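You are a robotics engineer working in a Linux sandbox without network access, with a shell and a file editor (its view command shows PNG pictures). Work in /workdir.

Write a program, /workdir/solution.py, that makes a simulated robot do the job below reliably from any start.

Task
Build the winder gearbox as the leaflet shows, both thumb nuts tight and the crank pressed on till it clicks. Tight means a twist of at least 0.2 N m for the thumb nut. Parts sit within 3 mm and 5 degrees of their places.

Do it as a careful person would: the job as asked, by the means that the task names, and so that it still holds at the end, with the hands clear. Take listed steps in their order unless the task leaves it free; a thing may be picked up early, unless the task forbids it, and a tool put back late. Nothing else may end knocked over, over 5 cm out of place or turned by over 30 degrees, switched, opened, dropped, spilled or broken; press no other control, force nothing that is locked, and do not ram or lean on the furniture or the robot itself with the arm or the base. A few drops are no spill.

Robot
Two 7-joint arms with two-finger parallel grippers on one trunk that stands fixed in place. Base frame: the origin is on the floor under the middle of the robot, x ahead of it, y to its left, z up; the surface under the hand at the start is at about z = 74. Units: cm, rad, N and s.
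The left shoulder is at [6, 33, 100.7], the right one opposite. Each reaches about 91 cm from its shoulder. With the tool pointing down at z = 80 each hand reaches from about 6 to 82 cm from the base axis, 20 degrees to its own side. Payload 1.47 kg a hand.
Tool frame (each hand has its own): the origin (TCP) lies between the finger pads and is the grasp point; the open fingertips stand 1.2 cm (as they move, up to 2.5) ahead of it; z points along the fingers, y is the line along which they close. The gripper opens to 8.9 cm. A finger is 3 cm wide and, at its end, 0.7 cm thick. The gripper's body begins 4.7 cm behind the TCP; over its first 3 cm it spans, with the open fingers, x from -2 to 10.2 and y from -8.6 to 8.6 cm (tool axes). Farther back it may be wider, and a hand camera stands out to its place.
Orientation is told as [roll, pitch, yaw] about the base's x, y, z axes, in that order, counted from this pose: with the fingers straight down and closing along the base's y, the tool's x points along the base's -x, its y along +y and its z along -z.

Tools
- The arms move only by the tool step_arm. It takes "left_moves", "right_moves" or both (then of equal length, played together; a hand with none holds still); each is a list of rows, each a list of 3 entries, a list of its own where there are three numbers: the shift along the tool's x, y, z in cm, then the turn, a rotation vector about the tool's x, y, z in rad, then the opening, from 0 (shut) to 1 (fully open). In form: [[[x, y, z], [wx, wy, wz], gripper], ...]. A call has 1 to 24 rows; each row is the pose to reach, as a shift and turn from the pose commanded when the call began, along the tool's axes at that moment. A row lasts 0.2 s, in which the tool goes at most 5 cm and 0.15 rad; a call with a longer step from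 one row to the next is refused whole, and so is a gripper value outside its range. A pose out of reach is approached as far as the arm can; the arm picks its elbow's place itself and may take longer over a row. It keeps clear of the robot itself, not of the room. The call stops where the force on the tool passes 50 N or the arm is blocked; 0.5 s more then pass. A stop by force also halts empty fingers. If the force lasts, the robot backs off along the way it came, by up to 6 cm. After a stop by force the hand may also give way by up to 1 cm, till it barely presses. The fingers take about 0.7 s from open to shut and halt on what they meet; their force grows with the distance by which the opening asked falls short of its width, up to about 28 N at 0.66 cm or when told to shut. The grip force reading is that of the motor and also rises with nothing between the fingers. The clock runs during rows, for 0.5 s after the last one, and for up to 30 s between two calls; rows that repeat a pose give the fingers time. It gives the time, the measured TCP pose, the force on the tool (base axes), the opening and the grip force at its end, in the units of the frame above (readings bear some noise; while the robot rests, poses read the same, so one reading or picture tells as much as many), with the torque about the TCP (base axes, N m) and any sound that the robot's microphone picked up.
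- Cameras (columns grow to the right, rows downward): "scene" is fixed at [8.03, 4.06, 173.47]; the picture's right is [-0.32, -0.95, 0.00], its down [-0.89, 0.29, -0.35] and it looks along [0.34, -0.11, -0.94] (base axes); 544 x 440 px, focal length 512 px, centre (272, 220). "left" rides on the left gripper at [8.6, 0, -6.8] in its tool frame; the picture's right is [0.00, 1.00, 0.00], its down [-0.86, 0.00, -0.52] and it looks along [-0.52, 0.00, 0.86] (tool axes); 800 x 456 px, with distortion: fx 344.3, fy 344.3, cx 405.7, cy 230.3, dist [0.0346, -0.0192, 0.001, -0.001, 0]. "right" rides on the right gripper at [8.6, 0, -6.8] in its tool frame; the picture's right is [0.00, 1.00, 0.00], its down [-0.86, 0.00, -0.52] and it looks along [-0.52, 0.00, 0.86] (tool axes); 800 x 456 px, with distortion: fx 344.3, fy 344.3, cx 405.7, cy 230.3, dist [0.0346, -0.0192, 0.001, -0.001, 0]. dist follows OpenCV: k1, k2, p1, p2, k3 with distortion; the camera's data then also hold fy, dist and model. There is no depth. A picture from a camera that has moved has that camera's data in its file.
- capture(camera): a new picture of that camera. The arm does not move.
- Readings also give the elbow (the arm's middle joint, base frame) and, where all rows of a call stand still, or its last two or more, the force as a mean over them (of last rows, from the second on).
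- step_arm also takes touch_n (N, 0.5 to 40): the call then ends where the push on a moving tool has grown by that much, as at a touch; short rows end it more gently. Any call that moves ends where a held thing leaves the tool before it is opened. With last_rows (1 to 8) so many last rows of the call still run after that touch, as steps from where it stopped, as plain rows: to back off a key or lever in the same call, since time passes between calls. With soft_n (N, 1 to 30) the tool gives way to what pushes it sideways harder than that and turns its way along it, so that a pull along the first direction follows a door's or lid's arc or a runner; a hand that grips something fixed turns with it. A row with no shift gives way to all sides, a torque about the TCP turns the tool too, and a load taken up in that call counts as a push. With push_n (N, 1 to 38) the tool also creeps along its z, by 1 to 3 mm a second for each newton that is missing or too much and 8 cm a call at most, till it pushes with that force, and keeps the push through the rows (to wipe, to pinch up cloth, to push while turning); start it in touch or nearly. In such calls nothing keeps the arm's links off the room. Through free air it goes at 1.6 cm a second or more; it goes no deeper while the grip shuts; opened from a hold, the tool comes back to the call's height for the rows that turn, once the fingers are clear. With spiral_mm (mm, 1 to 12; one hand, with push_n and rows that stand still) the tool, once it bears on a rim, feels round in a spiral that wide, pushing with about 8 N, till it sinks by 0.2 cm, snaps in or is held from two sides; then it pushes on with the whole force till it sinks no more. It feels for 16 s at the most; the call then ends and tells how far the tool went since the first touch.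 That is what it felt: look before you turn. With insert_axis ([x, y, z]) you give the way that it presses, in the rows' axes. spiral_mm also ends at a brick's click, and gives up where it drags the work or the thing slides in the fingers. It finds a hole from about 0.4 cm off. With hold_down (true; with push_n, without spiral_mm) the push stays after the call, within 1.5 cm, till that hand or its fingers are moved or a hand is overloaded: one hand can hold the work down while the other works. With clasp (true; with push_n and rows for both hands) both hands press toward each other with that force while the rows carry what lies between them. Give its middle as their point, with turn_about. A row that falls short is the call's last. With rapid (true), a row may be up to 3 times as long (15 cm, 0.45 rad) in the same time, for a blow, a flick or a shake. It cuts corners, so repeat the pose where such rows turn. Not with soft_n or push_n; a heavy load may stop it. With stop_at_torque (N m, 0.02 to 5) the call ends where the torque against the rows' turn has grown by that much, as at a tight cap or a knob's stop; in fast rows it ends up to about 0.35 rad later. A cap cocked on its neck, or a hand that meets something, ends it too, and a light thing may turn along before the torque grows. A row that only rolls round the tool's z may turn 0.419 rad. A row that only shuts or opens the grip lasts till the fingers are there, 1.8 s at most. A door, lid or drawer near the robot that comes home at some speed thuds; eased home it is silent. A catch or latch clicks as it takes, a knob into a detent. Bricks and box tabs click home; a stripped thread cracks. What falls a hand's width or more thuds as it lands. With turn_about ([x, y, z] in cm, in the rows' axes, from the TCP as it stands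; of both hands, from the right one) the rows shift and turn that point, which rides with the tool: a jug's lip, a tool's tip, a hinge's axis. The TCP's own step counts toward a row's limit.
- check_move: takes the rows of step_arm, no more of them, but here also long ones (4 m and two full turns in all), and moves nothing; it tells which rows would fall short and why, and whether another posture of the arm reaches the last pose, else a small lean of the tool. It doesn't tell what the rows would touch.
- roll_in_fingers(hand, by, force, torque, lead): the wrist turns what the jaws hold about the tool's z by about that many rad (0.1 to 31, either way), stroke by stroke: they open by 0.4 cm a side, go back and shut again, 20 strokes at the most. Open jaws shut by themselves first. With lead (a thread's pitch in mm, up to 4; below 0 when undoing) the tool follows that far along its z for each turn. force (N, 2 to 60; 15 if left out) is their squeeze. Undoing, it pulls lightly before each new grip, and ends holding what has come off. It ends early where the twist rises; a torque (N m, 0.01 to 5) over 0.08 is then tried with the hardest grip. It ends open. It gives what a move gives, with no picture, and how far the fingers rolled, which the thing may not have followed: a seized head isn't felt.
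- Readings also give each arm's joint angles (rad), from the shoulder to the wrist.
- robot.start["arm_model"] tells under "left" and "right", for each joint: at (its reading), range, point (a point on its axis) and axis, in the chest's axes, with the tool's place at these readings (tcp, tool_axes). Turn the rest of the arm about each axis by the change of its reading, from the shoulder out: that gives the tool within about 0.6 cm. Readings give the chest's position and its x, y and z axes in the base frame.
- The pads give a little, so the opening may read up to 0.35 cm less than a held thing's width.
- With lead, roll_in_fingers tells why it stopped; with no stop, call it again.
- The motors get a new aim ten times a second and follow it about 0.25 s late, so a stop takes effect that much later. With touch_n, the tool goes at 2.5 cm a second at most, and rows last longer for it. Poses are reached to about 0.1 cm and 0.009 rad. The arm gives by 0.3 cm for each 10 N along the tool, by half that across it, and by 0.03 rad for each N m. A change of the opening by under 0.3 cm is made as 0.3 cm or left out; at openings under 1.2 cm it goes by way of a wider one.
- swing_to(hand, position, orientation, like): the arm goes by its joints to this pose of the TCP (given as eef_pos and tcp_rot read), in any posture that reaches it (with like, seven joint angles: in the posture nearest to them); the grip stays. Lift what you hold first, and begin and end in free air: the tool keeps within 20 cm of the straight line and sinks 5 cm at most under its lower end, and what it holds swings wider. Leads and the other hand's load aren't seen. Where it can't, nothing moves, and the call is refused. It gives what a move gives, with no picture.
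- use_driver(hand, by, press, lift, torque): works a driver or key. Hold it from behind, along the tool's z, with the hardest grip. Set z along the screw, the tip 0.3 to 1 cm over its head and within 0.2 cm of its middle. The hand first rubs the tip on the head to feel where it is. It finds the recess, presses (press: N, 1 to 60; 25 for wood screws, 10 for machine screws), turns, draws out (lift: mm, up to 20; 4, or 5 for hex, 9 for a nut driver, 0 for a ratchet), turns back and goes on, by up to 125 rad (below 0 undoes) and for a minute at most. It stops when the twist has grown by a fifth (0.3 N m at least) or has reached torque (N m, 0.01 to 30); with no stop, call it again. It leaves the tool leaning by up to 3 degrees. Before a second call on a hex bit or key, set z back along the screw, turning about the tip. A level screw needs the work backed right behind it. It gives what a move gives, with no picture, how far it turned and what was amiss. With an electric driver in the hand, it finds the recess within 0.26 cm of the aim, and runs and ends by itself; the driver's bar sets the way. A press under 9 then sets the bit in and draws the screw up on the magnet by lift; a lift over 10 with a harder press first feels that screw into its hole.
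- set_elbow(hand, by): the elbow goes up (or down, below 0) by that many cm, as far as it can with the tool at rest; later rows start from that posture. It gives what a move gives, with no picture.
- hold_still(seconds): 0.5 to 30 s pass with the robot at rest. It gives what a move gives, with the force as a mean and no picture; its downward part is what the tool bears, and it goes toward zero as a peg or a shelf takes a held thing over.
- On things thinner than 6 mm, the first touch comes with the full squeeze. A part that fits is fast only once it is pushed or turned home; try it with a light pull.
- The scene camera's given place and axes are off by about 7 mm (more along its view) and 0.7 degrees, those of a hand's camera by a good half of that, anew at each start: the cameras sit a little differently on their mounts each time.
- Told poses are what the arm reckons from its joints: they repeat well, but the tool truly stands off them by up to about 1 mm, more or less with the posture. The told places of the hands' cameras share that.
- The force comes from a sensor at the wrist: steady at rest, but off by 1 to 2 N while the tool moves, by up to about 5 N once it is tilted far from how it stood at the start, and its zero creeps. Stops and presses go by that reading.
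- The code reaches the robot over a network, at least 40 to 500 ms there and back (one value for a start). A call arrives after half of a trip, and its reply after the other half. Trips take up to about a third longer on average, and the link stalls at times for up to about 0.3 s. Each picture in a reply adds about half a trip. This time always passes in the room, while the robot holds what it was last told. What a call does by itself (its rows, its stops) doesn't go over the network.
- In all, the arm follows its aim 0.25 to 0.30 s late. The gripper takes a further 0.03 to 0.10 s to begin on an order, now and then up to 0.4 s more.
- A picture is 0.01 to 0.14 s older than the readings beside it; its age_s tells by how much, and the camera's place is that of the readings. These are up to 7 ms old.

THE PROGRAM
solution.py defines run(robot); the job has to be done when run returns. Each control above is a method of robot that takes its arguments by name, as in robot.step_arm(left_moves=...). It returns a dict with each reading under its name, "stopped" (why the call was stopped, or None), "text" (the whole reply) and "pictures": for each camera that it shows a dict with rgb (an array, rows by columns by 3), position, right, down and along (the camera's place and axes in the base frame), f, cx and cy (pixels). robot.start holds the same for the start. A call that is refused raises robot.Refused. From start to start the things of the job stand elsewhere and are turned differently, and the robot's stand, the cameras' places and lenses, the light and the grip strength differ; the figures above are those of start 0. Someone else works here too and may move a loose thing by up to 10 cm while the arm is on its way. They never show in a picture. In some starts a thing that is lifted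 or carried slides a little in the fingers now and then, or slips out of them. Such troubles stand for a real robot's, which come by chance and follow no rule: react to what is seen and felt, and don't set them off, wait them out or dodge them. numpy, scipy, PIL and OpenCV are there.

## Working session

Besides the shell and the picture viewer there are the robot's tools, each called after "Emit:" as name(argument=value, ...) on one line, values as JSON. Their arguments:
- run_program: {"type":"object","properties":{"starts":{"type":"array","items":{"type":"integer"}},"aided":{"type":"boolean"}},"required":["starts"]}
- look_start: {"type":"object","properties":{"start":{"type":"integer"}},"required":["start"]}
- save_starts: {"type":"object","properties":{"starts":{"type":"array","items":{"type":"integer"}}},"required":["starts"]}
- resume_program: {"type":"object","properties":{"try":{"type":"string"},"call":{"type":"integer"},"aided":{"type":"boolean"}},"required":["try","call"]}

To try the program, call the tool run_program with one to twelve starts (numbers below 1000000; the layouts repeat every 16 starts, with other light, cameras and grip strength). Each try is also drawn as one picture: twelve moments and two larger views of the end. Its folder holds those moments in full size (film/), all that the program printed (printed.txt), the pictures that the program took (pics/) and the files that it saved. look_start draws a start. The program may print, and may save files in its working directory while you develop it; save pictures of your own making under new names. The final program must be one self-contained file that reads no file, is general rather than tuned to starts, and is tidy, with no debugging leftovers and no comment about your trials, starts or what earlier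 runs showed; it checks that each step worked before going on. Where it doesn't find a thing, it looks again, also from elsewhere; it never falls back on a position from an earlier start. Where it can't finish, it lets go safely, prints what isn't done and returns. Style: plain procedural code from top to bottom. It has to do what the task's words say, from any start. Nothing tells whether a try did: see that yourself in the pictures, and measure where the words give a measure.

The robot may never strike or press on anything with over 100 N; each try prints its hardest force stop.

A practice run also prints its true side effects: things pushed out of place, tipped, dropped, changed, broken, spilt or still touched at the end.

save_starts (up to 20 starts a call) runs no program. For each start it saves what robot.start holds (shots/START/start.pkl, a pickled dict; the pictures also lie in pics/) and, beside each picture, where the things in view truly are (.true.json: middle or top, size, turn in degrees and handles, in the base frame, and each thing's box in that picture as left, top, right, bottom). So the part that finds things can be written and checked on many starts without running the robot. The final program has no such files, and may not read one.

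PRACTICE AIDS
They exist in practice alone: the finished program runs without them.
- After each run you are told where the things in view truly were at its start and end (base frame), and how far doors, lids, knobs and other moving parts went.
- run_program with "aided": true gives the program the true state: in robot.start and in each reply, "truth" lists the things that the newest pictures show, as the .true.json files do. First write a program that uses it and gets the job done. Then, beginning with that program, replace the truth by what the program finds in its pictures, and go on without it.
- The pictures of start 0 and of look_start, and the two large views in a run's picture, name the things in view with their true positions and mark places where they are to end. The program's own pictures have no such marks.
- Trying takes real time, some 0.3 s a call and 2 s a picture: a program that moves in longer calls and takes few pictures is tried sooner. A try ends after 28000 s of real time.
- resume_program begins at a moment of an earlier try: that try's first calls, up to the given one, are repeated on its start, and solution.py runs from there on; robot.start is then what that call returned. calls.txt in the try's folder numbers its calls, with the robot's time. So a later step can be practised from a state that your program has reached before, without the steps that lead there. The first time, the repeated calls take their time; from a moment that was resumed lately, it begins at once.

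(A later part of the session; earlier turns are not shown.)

```bash
cd /workdir; cat src/60_fetching.py
```

```text
# ---------------------------------------------------------------------------------------------
# Taking a part, and getting it upright into a hand that can fit it
# ---------------------------------------------------------------------------------------------

# From above: the part's width between the fingers, and the fingertips' height over its underside.
TOP_GRIPS = {"bearing": (2.6, 0.24), "thumb nut": (2.7, 0.3), "spacer": (1.6, 2.0), "spool pinion": (1.4, 3.2),
             "double gear": (0.97, 4.7), "crank gear": (0.97, 4.9), "plate": (4.4, 0.15), "crank": (2.0, 0.5)}
# A part that lies: the point between the fingers, its width there, and whether they close along its axis.
# But for the discs, the first grip of each leaves room for the other hand to take it from above.
SIDE_GRIPS = {"spacer": [((0, 0, 0.2), 1.6, False), ((0, 0, 2.0), 1.6, False), ((0, 0, 3.8), 1.6, False), ((0, 0, 2.0), 4.0, True)],
              "spool pinion": [((0, 0, 1.1), 2.7, False), ((0, 0, 3.9), 1.4, False)],
              "double gear": [((0, 0, 1.7), 5.15, False)], "crank gear": [((0, 0, 2.95), 5.15, False)],
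              "crank": [((4.2, 0, 3.9), 1.46, False), ((0, 0, 0.99), 1.98, True), ((4.2, 0, 2.92), 3.36, True),
                        ((0, 0, -0.4), 2.0, False)],
              "bearing": [((0, 0, 0.4), 2.6, False)], "thumb nut": [((0, 0, 0.6), 2.7, False)], "plate": []}
PLAY, RELEASE, HOVER, MEETING_BACK, CARRY_Z = 1.3, 0.8, 11.0, 10.0, TABLE_Z + 8.5
# What follows a grip and what that detour costs, and the cost of a grip that was tried in vain.
SEQUELS, TRIED = {"fit": 0, "hand over": 0, "put down": 12}, 14


def top_grip(kind, spin, pitch=0.0):
    """The tool's pose in the part's frame: turned by spin about its axis, and pitched about the closing line."""
    width, tips = TOP_GRIPS[kind]
    aside = np.clip(2.6 * pitch, -0.9, 0.9) if kind in DISCS else 0.5 * (kind == "crank")
    dip = (1.5 - abs(aside)) * np.sin(abs(pitch))
    rise = tips + 0.5 * dip if kind in GEARS else max(tips, 0.15 + dip)
    return frame(rise * UP, tool_axes(spin) @ turn([0, pitch, 0])) @ frame((aside, 0, -fingertip(width)))


def make_grip(tool_pose, width, point, sequel, lays=(np.eye(3),), sideways=False, spare=0.55):
    """A way to hold a part: the tool's pose, the part's width and its point between the fingers, what may follow
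    at best, how the part may be turned when it is set down, and how far above the point the pads still find hold."""
    return {"tool": tool_pose, "width": width, "point": point, "sequel": sequel, "lays": lays, "sideways": sideways,
            "spare": spare, "play": PLAY}


def top_grips(kind, T):
    width, tips = TOP_GRIPS[kind]
    spots = itertools.product((0, 3.5, -3.5, 7, -7), (0, np.pi)) if kind == "plate" else [(0, k * np.pi / 12) for k in range(24)]
    return [make_grip(T @ frame((x, 0, 0)) @ top_grip(kind, spin, pitch), width, (x, 0, tips), "put down" if x or pitch else "fit")
            for (x, spin), pitch in itertools.product(spots, (0, 0.15, -0.15, 0.3, -0.3, 0.45, -0.45, 0.6, -0.6, 0.8, -0.8))]


def side_grips(kind, T):
    """Grips on a part that lies. A disc that stands on edge is to be set down aslant, so that it falls flat."""
    floor, grips = max(apply(T, body_of(kind))[:, 2].min(), TABLE_Z), []
    lays = [turn(0.7 * unit(cross(T[:3, 2], UP))) @ T[:3, :3]] if kind in DISCS else [settled(kind, T)[:3, :3], T[:3, :3]]
    slants = [(0, 0)] + [(way * p, way * a) for p, a in ((0.25, 0), (0.5, 0), (0.5, 0.9), (0.75, 0.9)) for way in (1, -1)]
    for number, (point, width, endwise) in enumerate(SIDE_GRIPS[kind]):
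        middle, spare = apply(T, point), 0.5 * endwise
        for (pitch, aside), half_turns in itertools.product(slants, (0, 1)):
            axes = tool_axes(heading(T[:3, 2]) + np.pi * (half_turns + endwise / 2)) @ turn([0, pitch, 0])
            depth = (middle[2] - floor - 0.2 - (1.5 - abs(aside)) * abs(np.sin(pitch))) / np.cos(pitch)
            sequel = "put down" if number or aside or kind in DISCS or axes[:, 2] @ T[:3, 2] < -0.1 else "hand over"
            grips += [make_grip(frame(middle, axes) @ frame((aside, 0, d - fingertip(width))), width, point, sequel, lays, True, spare)
                      for d in (min(depth, 1.1), 0.36 - spare) if depth > 0.35 - spare]
    return grips


def tipping_grips(kind, T):
    """Grips on a disc that lies upside down, from which it can be stood on edge."""
    width = TOP_GRIPS[kind][0]
    tools = [backed(frame(T[:3, 3], tool_axes(k * np.pi / 12) @ turn([0, -0.45, 0])), fingertip(width) - 0.45) for k in range(24)]
    return [make_grip(pose, width, (0, 0, 0), "put down", [turn(1.45 * pose[:3, 1]) @ T[:3, :3]], spare=0) for pose in tools]


def tight_grips(kind, T, grips):
    """Variants for a part that lies close to other things: off its middle, shallower, and with less play."""
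    variants = []
    for grip, aside, higher in itertools.product(grips, (0, 0.5, -0.5, 0.95, -0.95), (0, 0.2)):
        pose = shifted(grip["tool"], aside * level(heading(grip["tool"][:3, 0])) + higher * UP)
        x, _, z = apply(inverse(pose), apply(T, grip["point"]) + grip["spare"] * UP)
        if abs(x) < 1.2 and fingertip(grip["width"]) - z > 0.28:
            variants.append(dict(grip, tool=pose, play=0.6, sequel="put down"))
    return variants


def reachable(room, hand, goals, widths, margin, back=HOVER):
    """Which goals the hand can go to along its fingers, and for those the posture at the beginning of that way."""
    good = np.ones(len(goals), bool)
    for width, by in [(w, 0) for w in widths] + [(widths[-1], back * k / 3) for k in (1, 2, 3)]:
        good[good] = tools_clear(room, goals[good] @ frame((0, 0, -by)), gripper_points(width), margin, 0.05)
    postures = np.zeros((len(goals), 7))
    if good.any():
        low, found = pick_postures(room, hand, goals[good])
        good[good], low = found, low[found]
    if good.any():
        postures[good], reached = follow(hand, low, goals[good] @ frame((0, 0, -back)))
        good[good] = reached & (arm_clearance(room, hand, postures[good]) > 1.0)
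    return good, postures


def fitting_poses(hand, kind, place):
    """The tool's poses with a part, held from above, in its place (base frame), and postures above them."""
    spins = {"crank": [0.0], "thumb nut": np.arange(12) * np.pi / 6}.get(kind, [0.0, np.pi])
    goals = np.array([state["base by"][hand] @ frame(place) @ top_grip(kind, spin) for spin in spins])
    room = {0: np.maximum(state["tall"], state["clutter"])}
    good, postures = reachable(room, hand, goals, [OPEN / 2], 0.5, 9.0)
    if kind == "thumb nut":
        good = np.all([np.roll(good, k) for k in range(6)], 0) & (SIDE[hand] * postures[:, 6] > -0.35)
    return goals[good], postures[good]


def grip_options(part, fitters):
    """The grips that are in reach and clear, each with its hand and posture, the best first.
    Grips like those already tried in vain come late."""
    kind, T, options = part["kind"], part["pose"], {}
    grips = (top_grips if T[2, 2] > 0.45 else tipping_grips if kind in DISCS and T[2, 2] < -0.9 else side_grips)(kind, T)
    grips = [grip for grip in grips if grip["tool"][2, 2] < -0.55]
    for doubt, (clutter, margin, tight) in enumerate([(True, 1.25, False), (True, 0.5, False), (False, 0.5, False),
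                                                      (False, 0.25, False), (True, 0.25, True), (False, 0.25, True)]):
        if any(option["detour"] < (TRIED if tight else 1) for option in options.values()):
            break
        room, choices = room_without(part, clutter=clutter), tight_grips(kind, T, grips) if tight else grips
        for hand, width in itertools.product(HANDS, {choice["width"] for choice in choices}):
            numbers = np.array([k for k, choice in enumerate(choices) if choice["width"] == width])
            good, postures = reachable(room, hand, np.array([choices[k]["tool"] for k in numbers]),
                                       [width, width + choices[0]["play"]], margin)
            for k, posture in zip(numbers[good], postures[good]):
                goal, sequel, point = choices[k]["tool"], choices[k]["sequel"], apply(T, choices[k]["point"])
                if (OTHER[hand] if sequel == "hand over" else hand) not in fitters:
                    sequel = "put down"
                detour = SEQUELS[sequel] + sum(TRIED + 2 * (other == hand) for other, place, closing in part["tried"]
                                               if np.linalg.norm(place - point) < 1 and abs(closing @ goal[:3, 1]) > 0.9)
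                tips = goal[:3, 3] + fingertip(width) * goal[:3, 2]
                cost = (detour + 2.0 * doubt + 5 * np.arccos(min(1, -goal[2, 2])) + 0.5 * abs(abs(posture[6]) - 1.5)
                        + 3 * (tips - point)[2] * (choices[k]["sideways"] or tight) + abs((tips - point) @ goal[:3, 0]) * tight
                        + 0.25 * np.abs(posture - joints(hand)).max() + 0.04 * np.linalg.norm(goal[:3, 3] - shoulder(hand)))
                options.setdefault((hand, k, tight), dict(choices[k], hand=hand, posture=posture, sequel=sequel, cost=cost, detour=detour))
    return sorted(options.values(), key=lambda option: option["cost"])


def carried_along(kind, grip, old, new):
    """The tool's pose for a grip that was planned on a part at pose old, with the part at pose new."""
    if grip["sideways"]:
        change = turn(UP * wrap(heading(new[:3, 2]) - heading(old[:3, 2])))
    elif kind in ("plate", "crank"):
        change = new[:3, :3] @ old[:3, :3].T
    else:
        change = turn_between(old[:3, 2], new[:3, 2])
    was, is_now = apply(old, grip["point"]), apply(new, grip["point"])
    return shifted(turned(grip["tool"], change, was), is_now - was)


def check_place(part, views):
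    """Makes sure that a loose part is where it was, and measures its pose anew."""
    kind = part["kind"]
    T, share = refine(views, kind, part["pose"], 0.4)
    found = share > 0.5 and refine(views[-1:], kind, T, 0.05)[1] > 0.45
    if not found:
        deny(part)
    review(views[-1])
    if not found:
        raise Trouble(f"the {kind} is not where it was")
    part["pose"] = T


def grasp(hand, part, T, grip, sure):
    """Shuts the fingers on a part at pose T and notes how it sits in them."""
    kind, width = part["kind"], grip["width"]
    set_fingers(hand, 0)
    found = opening(hand)
    if not -0.45 < found - width < 0.25:
        set_fingers(hand, min(OPEN, max(found, width) + grip["play"]))
        raise Trouble(f"the fingers met {found:.1f} cm where the {kind} has {width:.1f}")
    pose = inverse(mean_pose([state["aim"][hand], tool(hand)])) @ T
    point, endwise = apply(pose, grip["point"]), abs(pose[1, 2]) > 0.7
    pose = turned(pose, turn_between(pose[:3, 2], unit(pose[:3, 2] * ([0, 1, 0] if endwise else [1, 0, 1]))), point)
    if kind == "plate":
        pose = turned(pose, turn_between(pose[:3, 0], unit(pose[:3, 0] * [1, 0, 1])), point)
    state["held"][hand] = dict(grip, part=part, pose=shifted(pose, [0, -point[1], 0]), width=found, sure=sure, tries=0)
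    part.update(pose=None, tried=[])


def lift_clear(hand):
    """Raises what the hand holds above all that may stand on the table."""
    lowest = apply(state["aim"][hand], load_of(hand))[:, 2].min()
    if lowest < CARRY_Z:
        rise(hand, CARRY_Z - lowest)


def pick_up(part, grip):
    kind, planned, hand = part["kind"], part["pose"], grip["hand"]
    part["tried"].append((hand, apply(planned, grip["point"]), grip["tool"][:3, 1]))
    park(OTHER[hand])
    set_fingers(hand, grip["width"] + grip["play"])
    travel(hand, backed(grip["tool"], HOVER), grip["posture"])
    views = [look(hand)]
    check_place(part, views)
    near = min(fingertip(grip["width"]) - apply(inverse(grip["tool"]) @ planned, body_of(kind))[:, 2].min() + 1.5, HOVER - 2)
    if glide(hand, backed(carried_along(kind, grip, planned, part["pose"]), near)):
        raise Trouble(f"the hand was stopped above the {kind}")
    views.append(look(hand))
    check_place(part, views)
    T = part["pose"]
    goal = carried_along(kind, grip, planned, T)
    glide(hand, backed(goal, near - 1.0))
    if glide(hand, goal, 0.25, touch_n=3.5):
        raise Trouble(f"the fingers met something at the {kind}")
    grasp(hand, part, T, grip, rests_flat(kind, T) and not grip["sideways"])
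    lift_clear(hand)


def fit_in_view(view, kind, T, doubt, reaches, pivot, blockers=()):
    """Fits a part with the doubts along the tool's axes."""
    return fit_part([view], kind, T, doubt, reaches, view["tool"][:3, :3], pivot, blockers)


def see_held(hand, view):
    """Measures how the part sits in the fingers: as it was taken, unless the picture clearly shows otherwise."""
    held = state["held"][hand]
    kind, guess = held["part"]["kind"], view["tool"] @ held["pose"]
    pivot = apply(guess, held["point"])
    spin = 0.1 if kind in TEETH else 0.002
    twists = (spin, 0.03) if held["sideways"] else (0.002, spin)
    T, share = fit_in_view(view, kind, guess, (0.2, 0.1, 0.003, twists[0], 0.001, twists[1]), (5, 3, 2), pivot)
    loose = (0.5, 0.1, 0.5, twists[0], 0.15, twists[1])
    slid, fits = fit_in_view(view, kind, guess, loose, (14, 9, 5, 3, 2), pivot)
    for down, pitch in [(d, p) for d in (0, 0.4, 0.9) for p in (0, 0.15, -0.15, 0.35, -0.35)]:
        if max(share, fits) < 0.7:
            start = shifted(turned(guess, turn(view["tool"][:3, 1] * pitch), pivot), -down * UP)
            slid, fits = max((slid, fits), fit_in_view(view, kind, start, loose, (7, 4, 2, 2), pivot), key=lambda fit: fit[1])
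    moved = np.linalg.norm(apply(slid @ inverse(T), pivot) - pivot) > 0.3 or angle_between(slid[:3, 2], T[:3, 2]) > 0.06
    if fits > share + (-0.03 if fits > 0.7 and (moved or not held["sure"]) else 0.12):
        T, share = slid, fits
    if share < 0.4:
        raise Trouble(f"the {kind} does not sit in the fingers as it should")
    held["pose"] = inverse(view["tool"]) @ T


def lower(hand, z, pace=0.12, force=4):
    """Goes straight down to a height of the TCP, or till it touches. Returns how far it is still above."""
    glide(hand, shifted(state["aim"][hand], UP * (z - state["aim"][hand][2, 3])), pace, touch_n=force)
    return tool(hand)[2, 3] - z


def let_go(hand, T, by=PLAY):
    held = state["held"].pop(hand)
    held["part"]["pose"] = T
    set_fingers(hand, min(OPEN, opening(hand) + by))
    return held["part"]


def goal_for(hand, target, nominal):
    """The tool's pose that puts the held part at the target, with the tool turned much as in nominal."""
    held = state["held"][hand]
    axes = turn_between(nominal[:3, :3] @ held["pose"][:3, 2], target[:3, 2]) @ nominal[:3, :3]
    if held["part"]["kind"] in ("plate", "crank"):
        off = np.arcsin(cross(axes @ held["pose"][:3, 0], target[:3, 0]) @ target[:3, 2])
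        axes = turn(target[:3, 2] * off * np.sign(axes @ held["pose"][:3, 0] @ target[:3, 0])) @ axes
    return frame(target[:3, 3] - axes @ held["pose"][:3, 3], axes)


def free_spots(radius):
    """Places on the bare table with so much room around them, the handiest for both arms first."""
    free = (state["bare"] & (room_without()[0] == 0)).astype(np.uint8)
    room = cv2.distanceTransform(free, cv2.DIST_L2, 5)[::12, ::12] * MAP_CELL
    spots = np.stack([MAP_X, MAP_Y, np.full(MAP_SIZE, TABLE_Z)], -1)[::12, ::12][room > radius]
    cost = np.linalg.norm(spots - [42, 0, TABLE_Z], axis=1) - 3 * np.minimum(room[room > radius] - radius, 3)
    return spots[np.argsort(cost)]


def places_to_put(hand, fitters):
    """Free places for the held part, as (the detour that taking it from there would mean, its pose, the tool's pose
    and the posture before it)."""
    held, room, offers = state["held"][hand], room_without(), []
    for axes in held["lays"]:
        body = body_of(held["part"]["kind"]) @ axes.T
        middle = np.append((body.min(0) + body.max(0))[:2] / 2, body[:, 2].min())
        fingers = apply(frame(-middle, axes) @ inverse(held["pose"]), gripper_points(held["width"]))
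        middle[2] += min(0.0, fingers[:, 2].min() - 0.12)
        rests = np.array([frame(axes=turn(UP * spin)) @ frame(-middle, axes) for spin in np.arange(12) * np.pi / 6])
        for spot in free_spots(min(np.linalg.norm((body - middle)[:, :2], axis=1).max() + 2.0, 6.0))[:60]:
            targets = frame(spot) @ rests
            goals = targets @ inverse(held["pose"])
            good, postures = reachable(room, hand, goals, [held["width"] + PLAY], 0.5)
            good &= tools_clear(room, goals, load_of(hand), 1.0, -0.1)
            if good.any():
                k = np.argmin(np.abs(postures - joints(hand)).max(1) + 99 * ~good)
                options = grip_options(dict(held["part"], pose=settled(held["part"]["kind"], targets[k])), fitters)
                offers.append((options[0]["detour"] if options else 99, targets[k], goals[k], postures[k]))
                if offers[-1][0] == 0 or not fitters or len(offers) == 12:
                    return offers
    return offers


def put_down(hand, fitters):
    """Sets the held part on a free place from which it can be taken better."""
    held, offers = state["held"][hand], places_to_put(hand, fitters)
    part, kind = held["part"], held["part"]["kind"]
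    if not offers:
        raise Trouble(f"there is no free place for the {kind}")
    _, target, goal, posture = min(offers, key=lambda offer: offer[0])
    travel(hand, backed(goal, HOVER), posture)
    glide(hand, shifted(goal, 3 * UP))
    try:
        see_held(hand, look(hand))
    except Trouble:
        held["sure"] = False
    goal = goal_for(hand, target, goal)
    glide(hand, shifted(goal, 2 * UP))
    lower(hand, goal[2, 3] + 0.5, 0.3, 3)
    lower(hand, goal[2, 3] - 0.8, 0.07, 2)
    rest = settled(kind, target)
    let_go(hand, rest)
    if angle_between(rest[:3, 2], target[:3, 2]) > 0.3:
        lose(part, target[:3, 3])
    glide(hand, backed(state["aim"][hand], 2.5), 0.6)
    glide(hand, backed(state["aim"][hand], HOVER - 2.5))


def meetings(giver):
    """Ways in which the other hand can take the held part along its axis, as (the giver's pose and posture,
    the taker's pose and its posture before it), the best first."""
    held, taker = state["held"][giver], OTHER[giver]
    kind = held["part"]["kind"]
    width, room, found = TOP_GRIPS[kind][0], room_without(), []
    grips = []
    for spin in [0.0] if kind == "crank" else heading(held["pose"][1, :2]) + np.pi / 2 + np.arange(4) * np.pi / 2:
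        for grip in [backed(top_grip(kind, spin), by) for by in (0, 0.2, 0.4, 0.6)]:
            if min(gap_to_gripper(apply(held["pose"] @ backed(grip, by), gripper_points(width + wide)), held["width"] + more)
                   for by in (0, 1.5) for wide, more in ((PLAY, 0), (0, RELEASE))) > 0.15:
                grips.append(grip)
                break
    along = -held["pose"][:3, 2]
    middle, across = unit(UP + along), unit(along - UP)
    inner = np.array([middle, across, cross(middle, across)])
    poses = []
    for way, tip in [(w, t) for w in (0, 0.5, -0.5) for t in (0, 0.3, -0.3)]:
        side = level(SIDE[giver] * np.pi / 2 + way)
        outer = turn(tip * cross(UP, side)) @ np.array([-UP, side, cross(-UP, side)]).T
        poses += [frame((x, y, z), outer @ inner) for x in (34, 42, 50) for y in (-10, 0, 10) for z in (85, 89, 94)]
    poses = np.array(poses)
    poses = poses[tools_clear(room, poses, np.vstack([gripper_points(held["width"] + PLAY), load_of(giver)]), 1.5, 2.0)]
    postures, good = pick_postures(room, giver, poses)
    poses, postures = poses[good], postures[good]
    for grip in grips:
        goals = poses @ held["pose"] @ grip
        good, before = reachable(room, taker, goals, [width + PLAY], 1.5, MEETING_BACK)
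        good &= arm_clearance(room, taker, before, postures) > 0.5
        for k in np.flatnonzero(good):
            cost = (0.25 * poses[k, 2, 3] + np.abs(postures[k, 4:]).sum() / 3 + np.abs(before[k, 4:]).sum() / 3
                    + 3 * (heights_at(room, poses[k, :3, 3], 3.0) > 0))
            found.append((cost, poses[k], postures[k], goals[k], before[k]))
    return [meeting[1:] for meeting in sorted(found, key=lambda meeting: meeting[0])]


def hand_over(giver, fitters):
    """Gives a part that is held sideways to the other hand, which takes it along its axis."""
    held, taker = state["held"][giver], OTHER[giver]
    part, kind = held["part"], held["part"]["kind"]
    width, tips = TOP_GRIPS[kind]
    see_held(giver, look(giver))
    options = meetings(giver)
    if not options:
        raise Trouble(f"the hands cannot meet over the {kind}")
    pose, posture, goal, before = options[0]
    grip = make_grip(goal, width, tips * UP, "fit" if taker in fitters else "put down")
    planned = pose @ held["pose"]
    park(taker)
    set_fingers(taker, width + PLAY)
    travel(giver, pose, posture)
    see_held(giver, look(giver))
    T = pose @ held["pose"]
    goal = carried_along(kind, grip, planned, T)
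    travel(taker, backed(goal, MEETING_BACK), before)
    glide(taker, backed(goal, height_of(kind) - tips + 1.5))
    fingers = [(pose, box_corners(gripper_boxes(held["width"])[:11]))]
    T, share = fit_in_view(look(taker), kind, T, (0.3, 0.3, 0.1, 0.02, 0.02, 0.1 if kind in TEETH else 0.02), (8, 4, 2, 2),
                           apply(T, grip["point"]), fingers)
    if share < 0.4:
        raise Trouble(f"the {taker} camera does not find the {kind} in the other hand")
    goal = carried_along(kind, grip, planned, T)
    glide(taker, backed(goal, height_of(kind) - tips + 0.6))
    if glide(taker, goal, 0.2, touch_n=3.5) and np.linalg.norm(tool(taker)[:3, 3] - goal[:3, 3]) > 0.3:
        raise Trouble(f"the fingers met something at the {kind}")
    grasp(taker, part, T, grip, False)
    let_go(giver, None, RELEASE)
    glide(giver, backed(state["aim"][giver], 9), 1.0)
    park(giver)


def take_one(kind, fitters):
    """Picks up a loose part of this kind: one that has strayed onto the base, else the handiest."""
    offers = []
    for part in sorted(loose_parts(kind), key=lambda p: np.linalg.norm(p["pose"][:3, 3] - state["base"][:3, 3])):
        offers += [(grip["detour"] - 30 * on_base(middle_of(kind, part["pose"])), part, grip) for grip in grip_options(part, fitters)[:1]]
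        if offers and offers[-1][0] <= 0:
            break
    if not offers:
        for part in loose_parts(kind):
            deny(part)
        raise Trouble(f"no {kind} is to be had")
    pick_up(*min(offers, key=lambda offer: offer[0])[1:])


def fetch(kind, fitters):
    """Gets a part of this kind upright into one of the hands that can fit it, and returns that hand."""
    for _ in range(5):
        if not state["held"]:
            search(kind)
            take_one(kind, fitters)
        (hand, held), = state["held"].items()
        held["tries"] += 1
        if held["sequel"] == "fit" and held["tries"] <= 3:
            return hand
        if held["sequel"] == "hand over" and held["tries"] <= 2:
            hand_over(hand, fitters)
        else:
            put_down(hand, fitters)
    raise Trouble(f"the {kind} could not be got upright into a hand")
```

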